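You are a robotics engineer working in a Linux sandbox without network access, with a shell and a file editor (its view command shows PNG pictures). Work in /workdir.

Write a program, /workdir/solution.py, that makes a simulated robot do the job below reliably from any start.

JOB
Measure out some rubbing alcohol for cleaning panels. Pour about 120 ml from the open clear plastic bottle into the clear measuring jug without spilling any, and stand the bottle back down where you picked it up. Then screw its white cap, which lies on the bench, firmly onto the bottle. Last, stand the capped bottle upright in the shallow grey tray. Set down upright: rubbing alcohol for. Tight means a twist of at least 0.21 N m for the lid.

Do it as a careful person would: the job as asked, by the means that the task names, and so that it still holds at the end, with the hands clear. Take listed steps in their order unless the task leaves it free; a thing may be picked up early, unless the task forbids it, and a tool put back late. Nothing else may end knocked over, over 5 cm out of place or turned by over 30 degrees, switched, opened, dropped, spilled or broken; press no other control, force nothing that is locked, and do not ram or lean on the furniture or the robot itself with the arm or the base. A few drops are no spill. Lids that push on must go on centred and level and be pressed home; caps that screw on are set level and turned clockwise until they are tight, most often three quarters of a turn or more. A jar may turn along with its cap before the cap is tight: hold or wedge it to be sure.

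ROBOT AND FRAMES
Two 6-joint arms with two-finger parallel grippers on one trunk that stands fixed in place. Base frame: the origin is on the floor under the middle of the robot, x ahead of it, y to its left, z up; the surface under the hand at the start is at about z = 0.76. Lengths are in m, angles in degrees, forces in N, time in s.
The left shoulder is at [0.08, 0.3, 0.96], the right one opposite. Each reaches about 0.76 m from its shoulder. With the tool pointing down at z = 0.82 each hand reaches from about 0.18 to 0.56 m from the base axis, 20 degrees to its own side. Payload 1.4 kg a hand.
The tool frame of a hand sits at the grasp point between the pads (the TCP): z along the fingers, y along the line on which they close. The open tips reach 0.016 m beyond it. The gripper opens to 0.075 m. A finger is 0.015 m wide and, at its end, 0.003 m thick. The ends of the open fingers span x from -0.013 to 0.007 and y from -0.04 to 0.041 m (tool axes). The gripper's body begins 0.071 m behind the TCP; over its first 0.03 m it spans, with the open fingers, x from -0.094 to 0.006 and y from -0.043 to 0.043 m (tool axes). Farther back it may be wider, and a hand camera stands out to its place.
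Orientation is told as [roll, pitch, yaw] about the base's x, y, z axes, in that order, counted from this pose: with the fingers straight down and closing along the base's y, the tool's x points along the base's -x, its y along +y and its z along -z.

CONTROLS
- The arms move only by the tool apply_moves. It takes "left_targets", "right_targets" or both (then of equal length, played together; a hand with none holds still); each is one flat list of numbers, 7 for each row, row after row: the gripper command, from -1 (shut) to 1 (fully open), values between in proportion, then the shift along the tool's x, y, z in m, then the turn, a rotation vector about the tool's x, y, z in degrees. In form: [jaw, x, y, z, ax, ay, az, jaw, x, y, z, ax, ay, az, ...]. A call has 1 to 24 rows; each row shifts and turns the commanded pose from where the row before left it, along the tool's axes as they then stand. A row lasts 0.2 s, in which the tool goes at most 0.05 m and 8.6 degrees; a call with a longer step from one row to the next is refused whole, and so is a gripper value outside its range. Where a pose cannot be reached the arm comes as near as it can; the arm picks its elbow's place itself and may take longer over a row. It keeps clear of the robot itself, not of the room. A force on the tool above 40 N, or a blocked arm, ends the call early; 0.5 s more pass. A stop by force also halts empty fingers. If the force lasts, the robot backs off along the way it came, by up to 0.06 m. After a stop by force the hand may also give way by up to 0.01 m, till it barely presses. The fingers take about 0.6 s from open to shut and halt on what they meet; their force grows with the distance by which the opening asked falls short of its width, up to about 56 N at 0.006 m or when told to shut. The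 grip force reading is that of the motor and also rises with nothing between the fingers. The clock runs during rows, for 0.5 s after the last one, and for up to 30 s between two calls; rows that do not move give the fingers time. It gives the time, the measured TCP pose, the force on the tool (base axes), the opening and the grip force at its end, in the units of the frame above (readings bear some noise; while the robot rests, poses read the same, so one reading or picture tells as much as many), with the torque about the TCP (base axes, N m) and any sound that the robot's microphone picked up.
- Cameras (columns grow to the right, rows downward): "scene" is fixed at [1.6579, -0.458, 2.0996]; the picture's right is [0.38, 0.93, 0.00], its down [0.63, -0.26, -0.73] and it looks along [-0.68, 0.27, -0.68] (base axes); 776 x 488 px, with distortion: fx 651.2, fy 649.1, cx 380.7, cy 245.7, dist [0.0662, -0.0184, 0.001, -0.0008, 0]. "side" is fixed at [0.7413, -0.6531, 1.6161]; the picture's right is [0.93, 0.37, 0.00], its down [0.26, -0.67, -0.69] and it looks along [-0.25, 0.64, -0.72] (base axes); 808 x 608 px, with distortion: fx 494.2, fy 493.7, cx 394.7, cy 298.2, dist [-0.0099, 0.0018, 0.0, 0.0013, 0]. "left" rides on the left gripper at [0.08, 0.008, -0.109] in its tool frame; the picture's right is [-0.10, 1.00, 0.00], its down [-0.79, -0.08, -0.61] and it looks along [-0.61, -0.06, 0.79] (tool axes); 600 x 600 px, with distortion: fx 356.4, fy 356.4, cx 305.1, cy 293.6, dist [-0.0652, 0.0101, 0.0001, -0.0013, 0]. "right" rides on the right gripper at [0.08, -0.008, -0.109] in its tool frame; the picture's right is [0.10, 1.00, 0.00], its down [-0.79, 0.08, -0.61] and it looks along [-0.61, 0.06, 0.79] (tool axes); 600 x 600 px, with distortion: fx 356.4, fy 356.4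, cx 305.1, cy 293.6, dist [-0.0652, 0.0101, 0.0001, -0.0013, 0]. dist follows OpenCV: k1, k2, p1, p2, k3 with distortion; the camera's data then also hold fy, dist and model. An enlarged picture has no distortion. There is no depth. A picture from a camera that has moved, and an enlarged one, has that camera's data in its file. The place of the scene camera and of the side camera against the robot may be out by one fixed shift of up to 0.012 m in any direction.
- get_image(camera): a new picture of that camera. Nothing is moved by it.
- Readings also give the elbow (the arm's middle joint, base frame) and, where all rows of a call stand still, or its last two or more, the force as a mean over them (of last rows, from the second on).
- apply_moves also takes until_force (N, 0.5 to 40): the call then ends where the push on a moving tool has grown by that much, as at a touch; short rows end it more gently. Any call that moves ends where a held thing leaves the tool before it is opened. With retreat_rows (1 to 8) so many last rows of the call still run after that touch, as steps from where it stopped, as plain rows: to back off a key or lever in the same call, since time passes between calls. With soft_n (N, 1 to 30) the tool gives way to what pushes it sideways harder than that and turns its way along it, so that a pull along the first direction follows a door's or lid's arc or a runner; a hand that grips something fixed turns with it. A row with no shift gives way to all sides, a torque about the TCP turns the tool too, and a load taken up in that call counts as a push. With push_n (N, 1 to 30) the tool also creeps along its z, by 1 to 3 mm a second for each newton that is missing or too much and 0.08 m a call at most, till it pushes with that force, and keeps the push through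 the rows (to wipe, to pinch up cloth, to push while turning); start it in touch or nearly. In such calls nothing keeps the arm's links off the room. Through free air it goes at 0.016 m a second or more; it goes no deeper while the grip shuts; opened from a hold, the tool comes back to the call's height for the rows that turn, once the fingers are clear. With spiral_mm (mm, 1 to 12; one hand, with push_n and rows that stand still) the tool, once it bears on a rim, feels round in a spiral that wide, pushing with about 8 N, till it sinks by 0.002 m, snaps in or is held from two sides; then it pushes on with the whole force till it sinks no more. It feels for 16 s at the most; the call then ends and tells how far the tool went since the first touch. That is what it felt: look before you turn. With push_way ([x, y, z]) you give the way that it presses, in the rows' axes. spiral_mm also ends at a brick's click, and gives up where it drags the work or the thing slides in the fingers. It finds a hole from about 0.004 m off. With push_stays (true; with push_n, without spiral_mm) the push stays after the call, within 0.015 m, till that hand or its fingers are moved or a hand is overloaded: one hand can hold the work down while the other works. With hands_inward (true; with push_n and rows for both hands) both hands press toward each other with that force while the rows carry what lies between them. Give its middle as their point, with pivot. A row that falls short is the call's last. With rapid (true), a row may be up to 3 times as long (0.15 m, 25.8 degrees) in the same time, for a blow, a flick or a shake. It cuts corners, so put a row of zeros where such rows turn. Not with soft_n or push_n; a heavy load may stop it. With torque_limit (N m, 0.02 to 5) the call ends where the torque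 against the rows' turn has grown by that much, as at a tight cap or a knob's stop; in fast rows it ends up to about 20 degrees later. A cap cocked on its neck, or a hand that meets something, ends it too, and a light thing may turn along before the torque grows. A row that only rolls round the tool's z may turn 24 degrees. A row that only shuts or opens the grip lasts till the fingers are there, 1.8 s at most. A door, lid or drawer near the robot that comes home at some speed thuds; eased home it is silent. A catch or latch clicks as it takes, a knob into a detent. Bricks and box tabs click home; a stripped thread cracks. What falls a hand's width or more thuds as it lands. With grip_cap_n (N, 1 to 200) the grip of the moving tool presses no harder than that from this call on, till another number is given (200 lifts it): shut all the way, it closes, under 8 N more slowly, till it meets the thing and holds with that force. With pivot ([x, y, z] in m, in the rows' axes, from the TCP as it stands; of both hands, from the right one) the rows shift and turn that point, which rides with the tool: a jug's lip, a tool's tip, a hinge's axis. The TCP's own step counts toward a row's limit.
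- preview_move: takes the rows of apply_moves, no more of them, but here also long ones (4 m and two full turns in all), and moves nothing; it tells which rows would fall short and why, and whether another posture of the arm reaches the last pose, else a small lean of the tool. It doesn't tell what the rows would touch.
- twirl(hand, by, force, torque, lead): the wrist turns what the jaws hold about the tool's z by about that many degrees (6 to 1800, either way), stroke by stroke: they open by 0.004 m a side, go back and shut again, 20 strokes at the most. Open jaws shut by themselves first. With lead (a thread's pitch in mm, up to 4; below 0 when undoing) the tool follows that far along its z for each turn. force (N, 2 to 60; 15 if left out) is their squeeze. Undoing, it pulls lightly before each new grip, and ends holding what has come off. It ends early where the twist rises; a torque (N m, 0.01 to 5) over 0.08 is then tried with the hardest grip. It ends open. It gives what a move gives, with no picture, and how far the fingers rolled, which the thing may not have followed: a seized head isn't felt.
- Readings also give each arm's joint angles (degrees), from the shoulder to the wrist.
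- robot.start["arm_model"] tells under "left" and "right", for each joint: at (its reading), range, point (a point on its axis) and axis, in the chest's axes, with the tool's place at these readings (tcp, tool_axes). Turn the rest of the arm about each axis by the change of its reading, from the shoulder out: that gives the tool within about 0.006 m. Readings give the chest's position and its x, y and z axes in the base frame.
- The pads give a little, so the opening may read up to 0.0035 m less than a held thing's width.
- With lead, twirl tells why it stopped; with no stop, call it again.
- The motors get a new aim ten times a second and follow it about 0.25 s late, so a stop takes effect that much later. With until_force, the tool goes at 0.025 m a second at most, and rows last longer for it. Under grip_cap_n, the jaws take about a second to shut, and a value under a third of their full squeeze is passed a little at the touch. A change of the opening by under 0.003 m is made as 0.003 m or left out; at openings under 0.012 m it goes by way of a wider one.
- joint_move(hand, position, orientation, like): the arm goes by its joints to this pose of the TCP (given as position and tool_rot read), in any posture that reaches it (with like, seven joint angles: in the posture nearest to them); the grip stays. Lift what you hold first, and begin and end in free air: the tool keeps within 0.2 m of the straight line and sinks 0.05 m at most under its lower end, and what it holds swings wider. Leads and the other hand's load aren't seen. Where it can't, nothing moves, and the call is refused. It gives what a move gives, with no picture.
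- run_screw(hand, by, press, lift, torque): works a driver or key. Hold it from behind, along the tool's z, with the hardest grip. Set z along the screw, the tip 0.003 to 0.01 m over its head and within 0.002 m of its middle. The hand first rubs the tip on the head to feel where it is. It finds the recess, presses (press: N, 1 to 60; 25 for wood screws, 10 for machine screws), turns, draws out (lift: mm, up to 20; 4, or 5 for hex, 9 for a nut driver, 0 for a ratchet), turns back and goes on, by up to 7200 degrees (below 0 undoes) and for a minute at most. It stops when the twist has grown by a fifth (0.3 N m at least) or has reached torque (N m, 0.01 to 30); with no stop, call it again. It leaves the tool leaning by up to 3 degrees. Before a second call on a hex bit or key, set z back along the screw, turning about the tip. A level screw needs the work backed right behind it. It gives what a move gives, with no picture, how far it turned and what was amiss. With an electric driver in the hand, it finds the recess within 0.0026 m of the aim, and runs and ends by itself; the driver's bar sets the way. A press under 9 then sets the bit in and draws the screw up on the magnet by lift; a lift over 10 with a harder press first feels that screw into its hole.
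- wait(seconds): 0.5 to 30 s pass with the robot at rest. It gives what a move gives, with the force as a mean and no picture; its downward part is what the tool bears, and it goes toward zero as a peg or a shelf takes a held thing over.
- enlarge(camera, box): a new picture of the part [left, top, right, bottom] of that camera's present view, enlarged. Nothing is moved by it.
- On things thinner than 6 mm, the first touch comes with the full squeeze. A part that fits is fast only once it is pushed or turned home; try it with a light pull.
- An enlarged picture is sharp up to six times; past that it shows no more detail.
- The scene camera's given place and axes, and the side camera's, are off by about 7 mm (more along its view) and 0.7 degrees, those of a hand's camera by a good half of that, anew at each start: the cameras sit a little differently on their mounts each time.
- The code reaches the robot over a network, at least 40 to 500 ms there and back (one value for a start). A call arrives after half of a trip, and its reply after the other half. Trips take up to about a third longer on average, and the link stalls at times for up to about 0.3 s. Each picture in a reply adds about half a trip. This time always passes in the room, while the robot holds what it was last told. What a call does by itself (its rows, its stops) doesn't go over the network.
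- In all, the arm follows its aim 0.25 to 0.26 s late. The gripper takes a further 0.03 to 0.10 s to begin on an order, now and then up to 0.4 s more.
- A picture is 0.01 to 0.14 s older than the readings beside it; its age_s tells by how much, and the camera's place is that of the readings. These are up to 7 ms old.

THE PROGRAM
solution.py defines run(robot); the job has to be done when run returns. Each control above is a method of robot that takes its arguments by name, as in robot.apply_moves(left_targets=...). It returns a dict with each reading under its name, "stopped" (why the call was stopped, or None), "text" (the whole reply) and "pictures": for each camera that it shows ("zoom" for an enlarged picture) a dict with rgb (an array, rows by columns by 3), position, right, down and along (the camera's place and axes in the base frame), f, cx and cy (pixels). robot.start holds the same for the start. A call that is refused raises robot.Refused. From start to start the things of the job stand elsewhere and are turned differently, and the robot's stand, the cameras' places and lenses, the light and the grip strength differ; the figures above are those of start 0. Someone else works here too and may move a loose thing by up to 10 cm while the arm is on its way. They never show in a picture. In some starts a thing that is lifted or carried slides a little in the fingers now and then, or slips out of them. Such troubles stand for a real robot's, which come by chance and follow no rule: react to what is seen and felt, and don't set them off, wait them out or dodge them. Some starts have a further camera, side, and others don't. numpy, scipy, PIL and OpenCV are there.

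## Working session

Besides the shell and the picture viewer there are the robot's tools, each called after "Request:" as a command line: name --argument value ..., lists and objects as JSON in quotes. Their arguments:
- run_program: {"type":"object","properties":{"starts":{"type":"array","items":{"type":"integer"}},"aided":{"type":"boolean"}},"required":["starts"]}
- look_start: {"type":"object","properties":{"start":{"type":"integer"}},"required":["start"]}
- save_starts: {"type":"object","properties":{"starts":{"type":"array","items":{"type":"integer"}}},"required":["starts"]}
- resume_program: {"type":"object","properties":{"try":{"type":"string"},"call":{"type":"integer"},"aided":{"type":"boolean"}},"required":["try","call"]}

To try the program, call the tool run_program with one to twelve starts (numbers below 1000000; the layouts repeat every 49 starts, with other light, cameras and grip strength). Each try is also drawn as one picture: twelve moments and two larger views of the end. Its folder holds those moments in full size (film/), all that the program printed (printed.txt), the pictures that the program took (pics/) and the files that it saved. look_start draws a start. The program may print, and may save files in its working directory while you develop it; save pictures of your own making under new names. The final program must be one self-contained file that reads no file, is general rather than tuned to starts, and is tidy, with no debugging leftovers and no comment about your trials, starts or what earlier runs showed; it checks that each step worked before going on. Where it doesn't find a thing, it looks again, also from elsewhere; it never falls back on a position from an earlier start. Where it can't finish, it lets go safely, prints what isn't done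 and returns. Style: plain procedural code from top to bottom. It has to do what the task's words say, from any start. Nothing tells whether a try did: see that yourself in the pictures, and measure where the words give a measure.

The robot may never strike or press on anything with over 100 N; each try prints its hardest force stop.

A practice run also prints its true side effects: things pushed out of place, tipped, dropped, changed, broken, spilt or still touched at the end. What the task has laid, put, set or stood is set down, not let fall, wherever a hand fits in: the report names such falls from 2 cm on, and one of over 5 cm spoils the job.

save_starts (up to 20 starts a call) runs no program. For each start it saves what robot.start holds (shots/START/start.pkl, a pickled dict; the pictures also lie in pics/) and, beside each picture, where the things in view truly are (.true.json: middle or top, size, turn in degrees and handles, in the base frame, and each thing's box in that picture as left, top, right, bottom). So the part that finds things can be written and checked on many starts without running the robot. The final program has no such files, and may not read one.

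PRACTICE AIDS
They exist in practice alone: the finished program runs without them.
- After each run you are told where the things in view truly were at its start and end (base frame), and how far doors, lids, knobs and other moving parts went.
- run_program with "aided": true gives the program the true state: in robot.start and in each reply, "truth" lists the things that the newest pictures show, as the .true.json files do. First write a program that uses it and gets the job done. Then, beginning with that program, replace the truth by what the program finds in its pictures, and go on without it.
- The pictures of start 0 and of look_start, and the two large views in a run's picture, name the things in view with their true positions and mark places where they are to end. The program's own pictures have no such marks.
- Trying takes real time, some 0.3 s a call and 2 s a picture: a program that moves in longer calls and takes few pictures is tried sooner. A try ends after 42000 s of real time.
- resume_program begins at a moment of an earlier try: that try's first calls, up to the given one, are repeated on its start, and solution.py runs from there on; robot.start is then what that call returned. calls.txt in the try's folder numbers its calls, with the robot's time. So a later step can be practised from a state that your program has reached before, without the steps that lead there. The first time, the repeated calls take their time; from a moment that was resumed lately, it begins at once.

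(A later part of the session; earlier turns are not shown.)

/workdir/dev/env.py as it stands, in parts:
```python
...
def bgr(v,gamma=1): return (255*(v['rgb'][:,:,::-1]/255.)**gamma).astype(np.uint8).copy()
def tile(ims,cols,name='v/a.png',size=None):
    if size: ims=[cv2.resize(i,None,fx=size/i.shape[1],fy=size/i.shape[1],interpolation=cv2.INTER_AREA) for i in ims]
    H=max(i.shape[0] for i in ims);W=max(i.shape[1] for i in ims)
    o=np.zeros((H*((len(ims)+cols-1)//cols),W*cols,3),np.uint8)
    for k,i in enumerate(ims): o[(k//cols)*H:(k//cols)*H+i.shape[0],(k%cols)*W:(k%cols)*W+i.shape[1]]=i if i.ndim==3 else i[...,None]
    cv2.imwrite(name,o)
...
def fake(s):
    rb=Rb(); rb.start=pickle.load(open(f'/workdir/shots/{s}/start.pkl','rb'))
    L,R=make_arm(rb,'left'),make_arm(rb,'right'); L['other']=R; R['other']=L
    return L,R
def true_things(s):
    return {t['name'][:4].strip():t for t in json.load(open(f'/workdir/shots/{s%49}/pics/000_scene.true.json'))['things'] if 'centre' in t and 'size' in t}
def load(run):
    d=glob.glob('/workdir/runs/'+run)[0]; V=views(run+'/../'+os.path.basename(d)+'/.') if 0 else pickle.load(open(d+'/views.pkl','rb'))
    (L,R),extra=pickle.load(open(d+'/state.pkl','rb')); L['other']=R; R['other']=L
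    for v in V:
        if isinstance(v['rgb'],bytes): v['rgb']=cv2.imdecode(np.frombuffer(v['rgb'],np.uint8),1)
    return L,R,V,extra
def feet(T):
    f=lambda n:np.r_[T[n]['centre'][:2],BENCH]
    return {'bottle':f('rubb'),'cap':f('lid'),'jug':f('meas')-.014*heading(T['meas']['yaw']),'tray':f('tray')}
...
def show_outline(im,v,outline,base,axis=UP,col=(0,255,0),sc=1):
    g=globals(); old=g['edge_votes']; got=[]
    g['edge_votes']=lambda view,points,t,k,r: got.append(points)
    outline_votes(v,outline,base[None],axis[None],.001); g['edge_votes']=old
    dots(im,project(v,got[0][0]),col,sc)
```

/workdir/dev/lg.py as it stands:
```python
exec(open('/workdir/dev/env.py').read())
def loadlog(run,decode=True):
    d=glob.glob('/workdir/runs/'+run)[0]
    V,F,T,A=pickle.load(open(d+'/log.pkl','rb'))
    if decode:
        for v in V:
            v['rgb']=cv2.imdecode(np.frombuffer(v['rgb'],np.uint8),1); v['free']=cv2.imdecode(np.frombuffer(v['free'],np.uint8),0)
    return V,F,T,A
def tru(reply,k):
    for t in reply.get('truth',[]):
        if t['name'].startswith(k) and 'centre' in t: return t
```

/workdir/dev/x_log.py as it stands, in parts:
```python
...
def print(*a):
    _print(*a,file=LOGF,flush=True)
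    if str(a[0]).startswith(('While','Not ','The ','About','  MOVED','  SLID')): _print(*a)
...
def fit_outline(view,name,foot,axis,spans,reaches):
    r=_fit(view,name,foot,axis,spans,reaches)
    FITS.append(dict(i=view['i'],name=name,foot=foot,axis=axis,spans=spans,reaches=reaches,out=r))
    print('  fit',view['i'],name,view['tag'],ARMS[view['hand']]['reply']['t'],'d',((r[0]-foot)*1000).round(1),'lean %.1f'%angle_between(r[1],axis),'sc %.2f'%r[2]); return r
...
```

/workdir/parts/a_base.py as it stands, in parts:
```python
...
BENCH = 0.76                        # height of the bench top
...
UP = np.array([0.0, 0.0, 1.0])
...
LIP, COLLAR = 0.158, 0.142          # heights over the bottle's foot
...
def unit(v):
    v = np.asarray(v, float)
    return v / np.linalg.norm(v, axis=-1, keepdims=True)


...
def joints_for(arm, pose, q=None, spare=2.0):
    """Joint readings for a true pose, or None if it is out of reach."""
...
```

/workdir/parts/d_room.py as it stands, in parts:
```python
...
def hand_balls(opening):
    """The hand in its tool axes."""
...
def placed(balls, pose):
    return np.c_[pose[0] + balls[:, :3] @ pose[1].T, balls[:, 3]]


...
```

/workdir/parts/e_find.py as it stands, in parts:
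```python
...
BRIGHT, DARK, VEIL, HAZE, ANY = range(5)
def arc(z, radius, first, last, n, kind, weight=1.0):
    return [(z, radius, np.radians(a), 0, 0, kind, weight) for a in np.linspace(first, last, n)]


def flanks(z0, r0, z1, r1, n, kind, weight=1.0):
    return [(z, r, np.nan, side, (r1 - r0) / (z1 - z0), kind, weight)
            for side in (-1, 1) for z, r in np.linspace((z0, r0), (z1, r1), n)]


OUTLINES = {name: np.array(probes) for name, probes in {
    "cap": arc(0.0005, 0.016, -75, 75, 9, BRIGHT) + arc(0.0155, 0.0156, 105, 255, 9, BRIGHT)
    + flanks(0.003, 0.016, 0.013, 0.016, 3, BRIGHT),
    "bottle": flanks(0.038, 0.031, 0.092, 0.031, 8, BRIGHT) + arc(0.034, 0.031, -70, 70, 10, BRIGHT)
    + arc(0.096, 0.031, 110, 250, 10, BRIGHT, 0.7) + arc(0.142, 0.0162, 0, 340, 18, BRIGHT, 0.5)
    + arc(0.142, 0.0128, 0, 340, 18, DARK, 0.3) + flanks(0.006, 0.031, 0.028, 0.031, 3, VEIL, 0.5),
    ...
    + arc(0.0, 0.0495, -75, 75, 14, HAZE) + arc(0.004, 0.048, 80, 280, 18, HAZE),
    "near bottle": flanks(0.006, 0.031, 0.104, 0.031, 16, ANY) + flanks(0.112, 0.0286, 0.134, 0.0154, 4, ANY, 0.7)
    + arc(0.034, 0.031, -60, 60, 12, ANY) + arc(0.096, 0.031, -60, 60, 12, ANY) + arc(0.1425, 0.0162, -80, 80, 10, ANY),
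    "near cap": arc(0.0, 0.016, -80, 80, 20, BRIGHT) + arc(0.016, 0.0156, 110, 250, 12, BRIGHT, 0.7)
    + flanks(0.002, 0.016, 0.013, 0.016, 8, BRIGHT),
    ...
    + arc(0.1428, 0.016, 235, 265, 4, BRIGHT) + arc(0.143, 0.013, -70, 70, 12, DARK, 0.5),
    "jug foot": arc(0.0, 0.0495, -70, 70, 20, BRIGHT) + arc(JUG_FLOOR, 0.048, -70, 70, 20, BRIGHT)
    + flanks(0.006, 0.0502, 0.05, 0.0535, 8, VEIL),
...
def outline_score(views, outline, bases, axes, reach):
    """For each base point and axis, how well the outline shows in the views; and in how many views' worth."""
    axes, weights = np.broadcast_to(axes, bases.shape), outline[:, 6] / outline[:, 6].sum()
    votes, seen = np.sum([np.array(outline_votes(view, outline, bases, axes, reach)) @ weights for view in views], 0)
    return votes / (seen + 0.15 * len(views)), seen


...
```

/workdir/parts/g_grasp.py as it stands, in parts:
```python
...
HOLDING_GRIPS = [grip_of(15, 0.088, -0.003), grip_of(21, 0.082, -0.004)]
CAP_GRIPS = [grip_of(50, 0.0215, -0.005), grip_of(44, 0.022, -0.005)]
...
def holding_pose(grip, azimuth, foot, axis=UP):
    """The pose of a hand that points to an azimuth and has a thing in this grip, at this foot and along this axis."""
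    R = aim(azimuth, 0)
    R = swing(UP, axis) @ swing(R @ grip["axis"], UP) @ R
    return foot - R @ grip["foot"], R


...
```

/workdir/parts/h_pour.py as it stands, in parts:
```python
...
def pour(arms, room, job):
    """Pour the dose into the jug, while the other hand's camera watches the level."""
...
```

```bash
cd /workdir; python3 - <<'E'
s=open('parts/e_find.py').read()
a=s.index('    "near cap": arc'); b=s.index('    "jug foot"')
s=s[:a]+'''    "near cap": arc(0.0, 0.0159, -80, 80, 20, BRIGHT) + arc(0.0162, 0.0145, 110, 250, 12, BRIGHT, 0.7)
    + flanks(0.002, 0.016, 0.013, 0.016, 8, BRIGHT),
    "neck": arc(0.1402, 0.0158, -80, 80, 20, BRIGHT) + arc(0.1418, 0.0158, 95, 265, 16, BRIGHT, 0.7)
    + arc(0.1415, 0.0124, -70, 70, 12, DARK, 0.5) + flanks(0.147, 0.0129, 0.156, 0.0129, 4, ANY, 0.7)
    + arc(LIP, 0.0129, 100, 260, 8, ANY, 0.7),
'''+s[b:]
open('parts/e_find.py','w').write(s)
E
cat > /tmp/a.py <<'E'
exec(open('/workdir/dev/lg.py').read())
ims=[]
for run in ('018_start0','018_start1'):
    V,F,T,A=loadlog(run)
    for f in F:
        if f['name']=='near bottle':
            v=V[f['i']]; t=v['truth']['rub']; foot,axis,sc=f['out']; e=foot+.079*axis-t['centre']; fw=unit(np.r_[(foot-v['C'])[:2],0]); e0=f['foot']+.079*f['axis']-t['centre']
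            fr=np.array([fw,np.cross(UP,fw),UP])*1000
            print(f['i'],v['hand'],v['tag'][9:30],'guess',(fr@e0).round(1),'fit',(fr@e).round(1),'lean %.1f %.1f true %d sc %.2f'%(np.degrees(f['axis']@fw),np.degrees(axis@fw),t['tilt'],sc))
            if len(ims)<8 and (run[-1]=='0' and len(ims)<4 or run[-1]=='1' and v['hand']=='right'):
                im=bgr(v,.8); show_outline(im,v,OUTLINES['near bottle'],foot,axis,(0,0,255)); ims.append(im[::-1,::-1].copy())
tile(ims,4,size=450)
E
python3 /tmp/a.py
```

```text
9 left pick_up<pour guess [1.2 0.8 0. ] fit [ 0.8  3.6 -1. ] lean 0.0 -0.0 true 0 sc 0.32
10 left pick_up<pour guess [ 0.6  3.6 -1. ] fit [ 0.1  2.3 -1.6] lean 0.0 0.0 true 0 sc 0.36
11 left check_held<pick_up<po guess [ 1.2  1.6 -0.5] fit [0.6 3.4 0.2] lean 1.0 -4.4 true 1 sc 0.30
12 left check_held<pour guess [-0.7  3.5 -1. ] fit [ 0.6  2.7 -0.4] lean -0.3 -0.3 true 3 sc 0.24
15 left check_held<set_down<s guess [ 1.6  4.  -0.1] fit [ 1.3  4.5 -0.3] lean -0.2 -0.1 true 3 sc 0.34
17 right pick_up<screw_cap guess [ 2.2 -1.4  0. ] fit [ 0.4 -0.6 -1.7] lean 0.0 0.0 true 0 sc 0.32
18 right pick_up<screw_cap guess [ 0.4 -0.6 -1.7] fit [ 2.1  0.6 -2.4] lean 0.0 -0.0 true 0 sc 0.35
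19 right check_held<pick_up<sc guess [ 1.3  1.5 -0.8] fit [ 1.8  0.7 -0.6] lean 1.2 -0.5 true 0 sc 0.28
24 right check_held<screw_cap guess [ 2.1 -1.3 -2.1] fit [ 3.5 -2.  -1.2] lean -0.1 -1.1 true 0 sc 0.30
9 left pick_up<pour guess [-1.2  1.1  0. ] fit [-2.5  4.3 -0.9] lean 0.0 0.0 true 0 sc 0.26
10 left pick_up<pour guess [-2.7  4.2 -0.9] fit [-4.9  4.  -1.6] lean 0.0 0.0 true 0 sc 0.34
11 left check_held<pick_up<po guess [-4.   3.6 -0.4] fit [-2.9  2.2  1.9] lean 1.2 -4.2 true 1 sc 0.28
12 left check_held<pour guess [-2.4 -0.1  1.4] fit [-4.3  1.3  0.8] lean -0.3 -2.6 true 2 sc 0.29
15 left check_held<set_down<s guess [-1.6  1.5  0.9] fit [-2.8  1.4  0.5] lean 0.2 -0.4 true 4 sc 0.36
17 right pick_up<screw_cap guess [ 0.6 -0.1  0. ] fit [-4.5 -1.3  0.1] lean 0.0 0.0 true 0 sc 0.36
18 right pick_up<screw_cap guess [-4.5 -1.1  0.1] fit [-2.  -1.2  0.2] lean 0.0 0.0 true 0 sc 0.37
19 right check_held<pick_up<sc guess [-2.3 -0.3  1.4] fit [-1.1 -0.5  2. ] lean 2.0 -0.8 true 1 sc 0.37
29 right pick_up<screw_cap guess [-0.8 -3.1  0. ] fit [-2.9 -5.6  0.4] lean 0.0 0.0 true 1 sc 0.36
30 right pick_up<screw_cap guess [-5.  -4.4  0.4] fit [-1.2 -1.1  1.3] lean 0.0 0.0 true 1 sc 0.33
31 right check_held<pick_up<sc guess [-0.7 -0.7  1.9] fit [-0.7 -0.2  1.8] lean 1.2 1.2 true 1 sc 0.36
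41 right pick_up<screw_cap guess [ 0.3 -1.   0. ] fit [-2.4 -4.   0.6] lean 0.0 -0.0 true 0 sc 0.38
42 right pick_up<screw_cap guess [-2.6 -3.9  0.6] fit [-2.  -2.5  0.8] lean 0.0 0.0 true 0 sc 0.37
52 right pick_up<screw_cap guess [ 1.3 -1.1  0. ] fit [-3.  -3.  -0.1] lean 0.0 -0.0 true 0 sc 0.41
53 right pick_up<screw_cap guess [-3.1 -2.8 -0.1] fit [-1.5 -0.4  0.2] lean 0.0 0.0 true 0 sc 0.37
54 right check_held<pick_up<sc guess [-1.8 -2.8  1.4] fit [-0.5 -2.9  1.6] lean 1.2 1.0 true 1 sc 0.36
59 right check_held<screw_cap guess [-2.  -0.9  3.4] fit [-0.9 -0.1  1. ] lean 0.2 -1.0 true 0 sc 0.25
```

View /workdir/v/a.png

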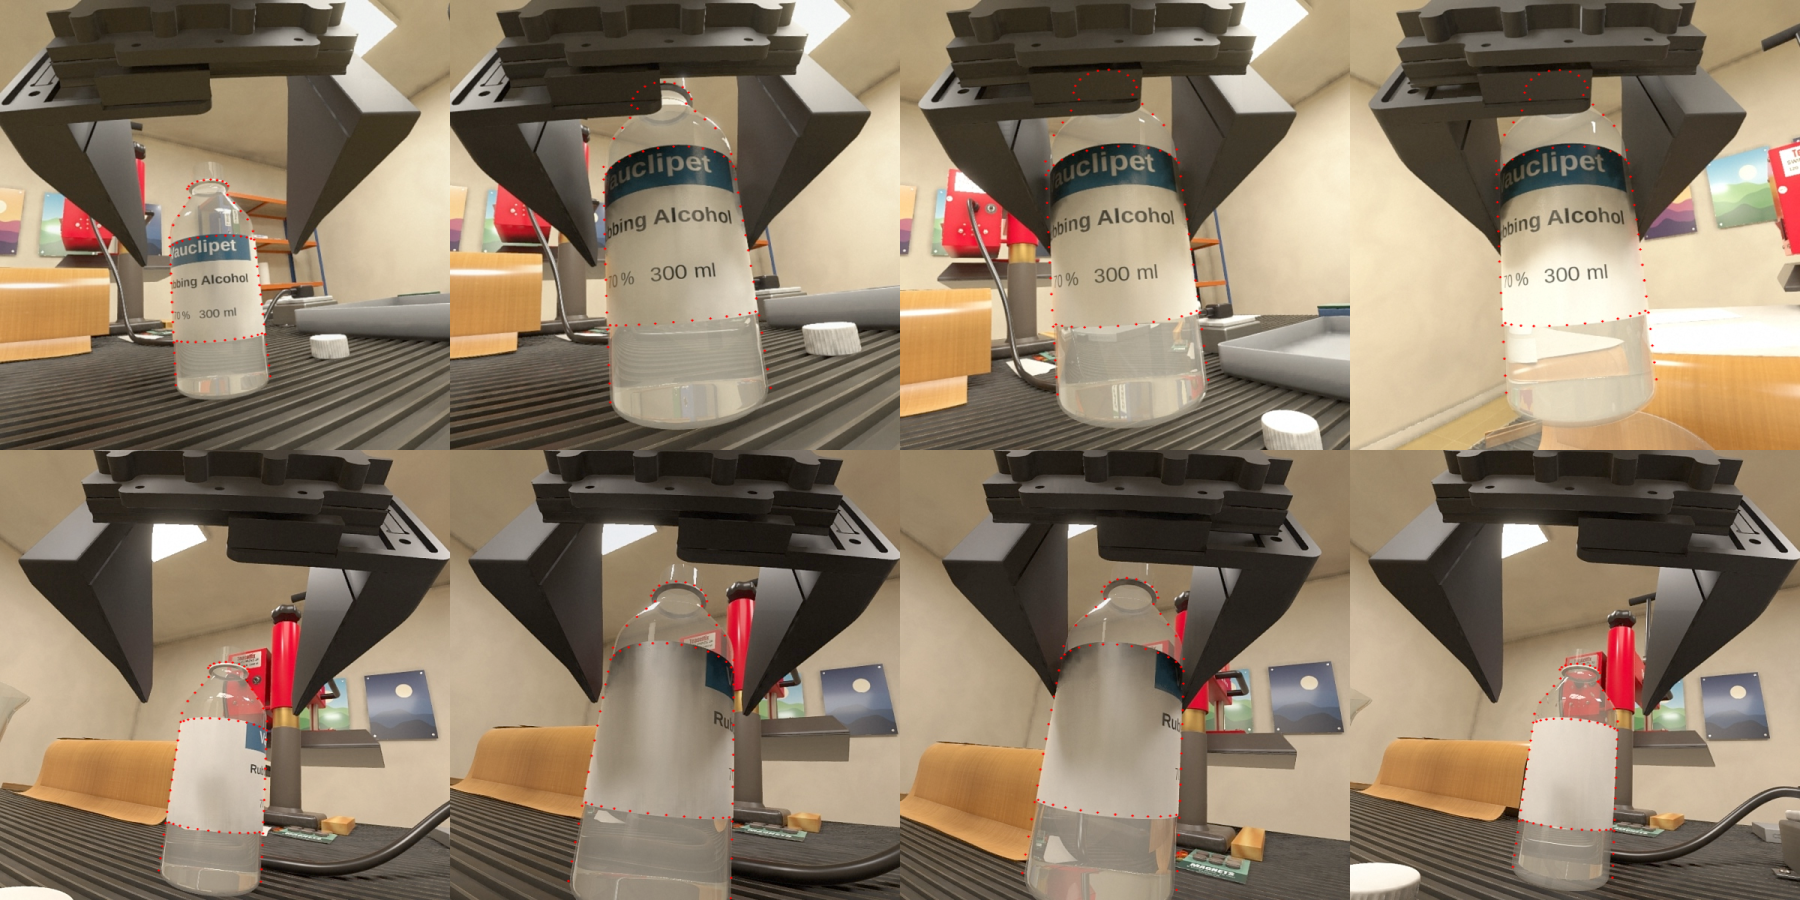

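```bash
cd /workdir; cat > /tmp/a.py <<'E'
exec(open('/workdir/dev/lg.py').read())
def bo(x): return np.array(flanks(0.007, 0.031+x[0], 0.03, 0.031+x[0], 5, ANY)+flanks(0.037, 0.031, 0.093, 0.031, 11, ANY) + flanks(0.112, 0.0286+x[1], 0.122, 0.0226+x[2], 3, ANY, 0.7)
    + arc(0.034+x[3], 0.031, -65, 65, 14, ANY) + arc(0.096+x[4], 0.031, -65, 65, 14, ANY) + arc(0.0+x[5], 0.029+x[6], -60, 60, 10, ANY,.7))
data=[]
for run in ('018_start0','018_start1'):
    V,F,T,A=loadlog(run)
    data+=[dict(f,v=V[f['i']]) for f in F if f['name']=='near bottle']
x=np.zeros(7); RE=[.004,.003,.002,.0015,.001,.0007,.0005,.0005]
for it in range(4):
    OUTLINES['near bottle']=bo(x)
    for d in data: d['out']=fit_outline(d['v'],'near bottle',d['foot'],d['axis'],d['spans'],RE)
    r=minimize(lambda x:-np.mean([outline_score([d['v']],bo(x*.001),d['out'][0][None],d['out'][1][None],.001 if it<2 else .0005)[0][0] for d in data]),x*1000,method='Nelder-Mead',options=dict(xatol=.03,initial_simplex=x*1000+np.r_[np.zeros((1,7)),np.eye(7)*.6])); x=r.x*.001
    print(r.x,r.fun)
ims=[]
for f in data:
    v=f['v']; t=v['truth']['rub']; foot,axis,sc=f['out']; e=foot+.079*axis-t['centre']; fw=unit(np.r_[(foot-v['C'])[:2],0])
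    fr=np.array([fw,np.cross(UP,fw),UP])*1000
    free=fit_outline(v,'near bottle',foot,axis,[.002,.006,.008,.02,.1],RE)[1]
    print(f['i'],v['hand'][0],v['tag'][9:20],(fr@e).round(1),'lean %.1f %.1f free %.1f true %d sc %.2f'%(np.degrees(f['axis']@fw),np.degrees(axis@fw),np.degrees(free@fw),t['tilt'],sc))
E
time python3 /tmp/a.py
```

```text
[-0.85    0.8947  0.3459 -0.4939  0.4877  1.0037 -0.8801] -0.36781168556461546
[-0.8395  1.5379  0.443  -0.6875  0.6401  1.8704 -1.4277] -0.3830485891746473
[-0.8068  1.6229  0.4462 -0.7772  0.6961  2.1201 -1.361 ] -0.340360096575525
[-0.7908  1.6409  0.4947 -0.8262  0.7335  2.242  -1.0553] -0.3479178283161924
9 l pick_up<pou [-0.2  3.5 -0.7] lean 0.0 -0.0 free -0.3 true 0 sc 0.36
10 l pick_up<pou [ 0.   2.1 -1.4] lean 0.0 -0.0 free 0.1 true 0 sc 0.40
11 l check_held< [ 2.   2.8 -0. ] lean 1.0 -1.6 free -3.3 true 1 sc 0.34
12 l check_held< [ 1.7  2.6 -0.7] lean -0.3 1.4 free 1.7 true 3 sc 0.25
15 l check_held< [ 2.1  4.6 -0.8] lean -0.2 2.5 free 2.7 true 3 sc 0.37
17 r pick_up<scr [ 1.9 -0.5 -1.6] lean 0.0 0.0 free -0.5 true 0 sc 0.32
18 r pick_up<scr [ 2.   0.4 -2.1] lean 0.0 0.0 free -1.5 true 0 sc 0.36
19 r check_held< [ 2.5  0.6 -0.1] lean 1.2 -1.0 free -0.9 true 0 sc 0.28
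24 r check_held< [ 3.8 -1.9 -1. ] lean -0.1 -1.5 free -1.6 true 0 sc 0.28
9 l pick_up<pou [-4.5  4.2 -0.6] lean 0.0 0.0 free -0.5 true 0 sc 0.29
10 l pick_up<pou [-4.   3.7 -1.4] lean 0.0 -0.0 free -0.2 true 0 sc 0.38
11 l check_held< [-1.4  2.4  1.3] lean 1.2 -1.0 free -2.1 true 1 sc 0.32
12 l check_held< [-3.3  1.5 -0.2] lean -0.3 1.1 free 1.2 true 2 sc 0.32
15 l check_held< [-1.6  2.  -0.3] lean 0.2 2.9 free 2.9 true 4 sc 0.35
17 r pick_up<scr [-3.4 -1.4  0.7] lean 0.0 0.0 free -0.8 true 0 sc 0.34
18 r pick_up<scr [-2.7 -1.4  0.4] lean 0.0 -0.0 free 0.4 true 0 sc 0.37
19 r check_held< [-0.6 -0.4  2.3] lean 2.0 -1.0 free -1.1 true 1 sc 0.38
29 r pick_up<scr [-1.6 -5.2  1. ] lean 0.0 0.0 free -0.3 true 1 sc 0.34
30 r pick_up<scr [-1.9 -1.3  1.6] lean 0.0 -0.0 free 0.7 true 1 sc 0.29
31 r check_held< [-0.3 -0.3  2.2] lean 1.2 0.6 free 0.5 true 1 sc 0.36
41 r pick_up<scr [-2.7 -3.6  0.9] lean 0.0 0.0 free 0.2 true 0 sc 0.41
42 r pick_up<scr [-2.4 -2.5  0.8] lean 0.0 0.0 free 0.5 true 0 sc 0.38
52 r pick_up<scr [-1.1 -3.   0.3] lean 0.0 0.0 free -0.5 true 0 sc 0.39
53 r pick_up<scr [-2.1 -0.6  0.1] lean 0.0 0.0 free 0.2 true 0 sc 0.38
54 r check_held< [-0.  -3.2  2.2] lean 1.2 0.2 free 0.2 true 1 sc 0.37
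59 r check_held< [-0.3 -0.4  1.1] lean 0.2 -0.8 free -1.1 true 0 sc 0.27
real	0m21.390s
user	0m20.931s
sys	0m0.616s
```

```bash
cd /workdir; python3 - <<'E'
s=open('parts/e_find.py').read()
a=s.index('    "near bottle": flanks'); b=s.index('    "near cap"')
s=s[:a]+'''    "near bottle": flanks(0.007, 0.0302, 0.03, 0.0302, 5, ANY) + flanks(0.037, 0.031, 0.093, 0.031, 11, ANY)
    + flanks(0.112, 0.0302, 0.122, 0.0231, 3, ANY, 0.7) + arc(0.0022, 0.028, -60, 60, 10, ANY, 0.7)
    + arc(0.0332, 0.031, -65, 65, 14, ANY) + arc(0.0967, 0.031, -65, 65, 14, ANY),
'''+s[b:]
open('parts/e_find.py','w').write(s)
E
cat > /tmp/a.py <<'E'
exec(open('/workdir/dev/env.py').read())
L,R=fake(0)
for a in (L,R): a['reply']={**a['reply'],'left_finger_gap':.05,'right_finger_gap':.058}
def rng(ok,A): 
    A=[a for a,o in zip(A,ok) if o]; return '%4d..%4d'%(A[0],A[-1]) if A else '   none   '
for x in (.40,.44,.48,.52,.56,.60):
    row=[]
    for y in (-.15,-.05,.05,.15):
        f=np.array([x,y,BENCH]); A=range(0,141,10); B=range(-140,31,10)
        row.append('H'+rng([joints_for(R,holding_pose(HOLDING_GRIPS[0],a,f),spare=5) is not None for a in A],A)+' C'+rng([all(joints_for(L,holding_pose(CAP_GRIPS[0],a,f+h*UP),spare=5) is not None for h in (.146,.19)) for a in B],B))
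    print(x,' | '.join(row))
# hand to hand clearance against relative azimuth
f=np.array([.44,0,BENCH])
for g in HOLDING_GRIPS:
  hb=placed(hand_balls(.058),holding_pose(g,90,f))
  for cg in CAP_GRIPS:
    o=[]
    for d in range(0,-121,-10):
        cb=placed(hand_balls(.05),holding_pose(cg,-90-d,f+.146*UP)); o.append('%d:%.0f'%(-d,1000*(cdist(cb[:,:3],hb[:,:3])-hb[:,3]-cb[:,3:]).min()))
    print(' '.join(o))
import json
print(json.load(open('shots/18/pics/000_scene.true.json')).keys(), [t['name'] for t in json.load(open('shots/18/pics/000_scene.true.json'))['things']])
for s in range(49):
    F=feet(true_things(s)); print(s,*('%s%.2f,%.2f'%(k[0],*F[k][:2]) for k in F),end=' | ' if s%3<2 else '\n')
E
python3 /tmp/a.py
```

```text
0.4 H   0..  90 C -90.. -10 | H   0.. 110 C-110..  20 | H   0.. 120 C-110..  30 | H   0.. 120 C-100..  30
0.44 H   0..  90 C -80.. -20 | H   0.. 110 C-100..  20 | H   0.. 110 C-110..  30 | H   0.. 120 C-100..  30
0.48 H   0..  90 C   none    | H   0.. 100 C -90..  10 | H   0.. 110 C-100..  30 | H   0.. 110 C -90..  30
0.52 H   0..  90 C   none    | H   0.. 100 C -70..   0 | H   0.. 100 C -90..  30 | H   0.. 100 C -90..  30
0.56 H   0..  90 C   none    | H   0.. 100 C -40.. -40 | H   0.. 100 C -70..  20 | H   0..  90 C -80..  30
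0.6 H   0..  80 C   none    | H   0..  90 C   none    | H   0..  90 C -50..   0 | H   0..  80 C -60..  30
0:11 10:9 20:9 30:8 40:8 50:8 60:5 70:-0 80:-3 90:-2 100:-1 110:0 120:-5
0:11 10:10 20:9 30:8 40:8 50:8 60:5 70:-1 80:-5 90:-5 100:-3 110:-3 120:-6
0:8 10:5 20:5 30:6 40:5 50:1 60:-2 70:-4 80:-3 90:-6 100:-7 110:-5 120:-9
0:9 10:6 20:5 30:6 40:5 50:2 60:-3 70:-5 80:-6 90:-7 100:-10 110:-7 120:-9
dict_keys(['time_s', 'things']) ['rubbing alcohol bottle', 'measuring jug', 'tray for finished work', 'tray for finished work', 'press plug', 'lid', 'press cord']
0 b0.47,0.09 c0.48,-0.03 j0.58,0.34 t0.50,-0.27 | 1 b0.60,-0.03 c0.48,-0.03 j0.53,0.32 t0.49,-0.36 | 2 b0.53,-0.09 c0.43,0.02 j0.45,0.20 t0.45,-0.32
3 b0.45,0.02 c0.48,-0.08 j0.52,0.27 t0.47,-0.30 | 4 b0.57,-0.14 c0.48,0.02 j0.50,0.17 t0.46,-0.58 | 5 b0.53,-0.10 c0.43,-0.03 j0.47,0.26 t0.42,-0.34
6 b0.50,-0.15 c0.38,-0.08 j0.46,0.16 t0.38,-0.45 | 7 b0.43,0.16 c0.43,-0.03 j0.50,0.43 t0.40,-0.27 | 8 b0.57,-0.03 c0.53,0.17 j0.51,0.31 t0.62,-0.28
9 b0.49,0.15 c0.38,0.02 j0.51,0.44 t0.36,-0.26 | 10 b0.55,-0.11 c0.43,-0.03 j0.41,0.14 t0.44,-0.41 | 11 b0.65,-0.09 c0.58,-0.08 j0.57,0.28 t0.58,-0.34
12 b0.53,-0.15 c0.48,-0.03 j0.46,0.14 t0.48,-0.45 | 13 b0.49,-0.11 c0.43,0.02 j0.50,0.21 t0.50,-0.44 | 14 b0.50,0.03 c0.43,-0.03 j0.44,0.28 t0.47,-0.32
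15 b0.53,0.07 c0.43,0.02 j0.50,0.41 t0.43,-0.17 | 16 b0.49,0.15 c0.48,-0.08 j0.52,0.32 t0.46,-0.38 | 17 b0.54,-0.02 c0.43,-0.03 j0.48,0.22 t0.42,-0.29
18 b0.46,-0.06 c0.43,0.02 j0.39,0.18 t0.41,-0.30 | 19 b0.47,-0.28 c0.38,-0.08 j0.38,0.12 t0.45,-0.53 | 20 b0.51,-0.19 c0.48,-0.03 j0.47,0.16 t0.45,-0.57
21 b0.55,-0.19 c0.43,-0.08 j0.52,0.20 t0.43,-0.49 | 22 b0.45,0.03 c0.38,0.02 j0.37,0.23 t0.42,-0.30 | 23 b0.55,-0.01 c0.43,-0.03 j0.43,0.23 t0.44,-0.50
24 b0.51,-0.08 c0.38,0.02 j0.39,0.19 t0.39,-0.36 | 25 b0.51,0.04 c0.43,-0.08 j0.49,0.41 t0.42,-0.29 | 26 b0.54,-0.14 c0.48,-0.03 j0.53,0.13 t0.46,-0.56
27 b0.45,0.11 c0.43,-0.03 j0.51,0.31 t0.46,-0.32 | 28 b0.48,0.10 c0.48,-0.03 j0.51,0.38 t0.47,-0.30 | 29 b0.38,-0.11 c0.38,-0.03 j0.44,0.21 t0.46,-0.47
30 b0.61,-0.12 c0.48,-0.08 j0.61,0.19 t0.48,-0.36 | 31 b0.55,0.04 c0.43,0.02 j0.43,0.44 t0.45,-0.33 | 32 b0.42,-0.10 c0.43,-0.03 j0.49,0.19 t0.44,-0.55
33 b0.52,-0.10 c0.48,-0.03 j0.56,0.28 t0.49,-0.32 | 34 b0.60,-0.07 c0.53,0.07 j0.52,0.25 t0.54,-0.38 | 35 b0.52,-0.20 c0.48,-0.03 j0.59,0.03 t0.47,-0.44
36 b0.48,0.03 c0.38,-0.03 j0.44,0.24 t0.39,-0.44 | 37 b0.48,-0.01 c0.43,-0.08 j0.55,0.37 t0.43,-0.46 | 38 b0.53,0.01 c0.43,-0.08 j0.49,0.29 t0.41,-0.31
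39 b0.52,-0.04 c0.43,0.02 j0.47,0.20 t0.40,-0.42 | 40 b0.52,0.04 c0.43,0.02 j0.45,0.17 t0.42,-0.15 | 41 b0.53,-0.16 c0.43,0.02 j0.43,0.16 t0.50,-0.45
42 b0.52,0.14 c0.43,-0.03 j0.55,0.36 t0.43,-0.39 | 43 b0.47,-0.19 c0.43,-0.08 j0.51,0.22 t0.56,-0.52 | 44 b0.50,0.10 c0.48,-0.03 j0.55,0.29 t0.47,-0.30
45 b0.46,-0.14 c0.43,-0.03 j0.50,0.16 t0.43,-0.46 | 46 b0.56,0.07 c0.43,-0.03 j0.42,0.25 t0.43,-0.27 | 47 b0.56,-0.14 c0.48,-0.03 j0.49,0.20 t0.48,-0.38
48 b0.43,0.03 c0.48,-0.08 j0.53,0.30 t0.46,-0.40 | 
```

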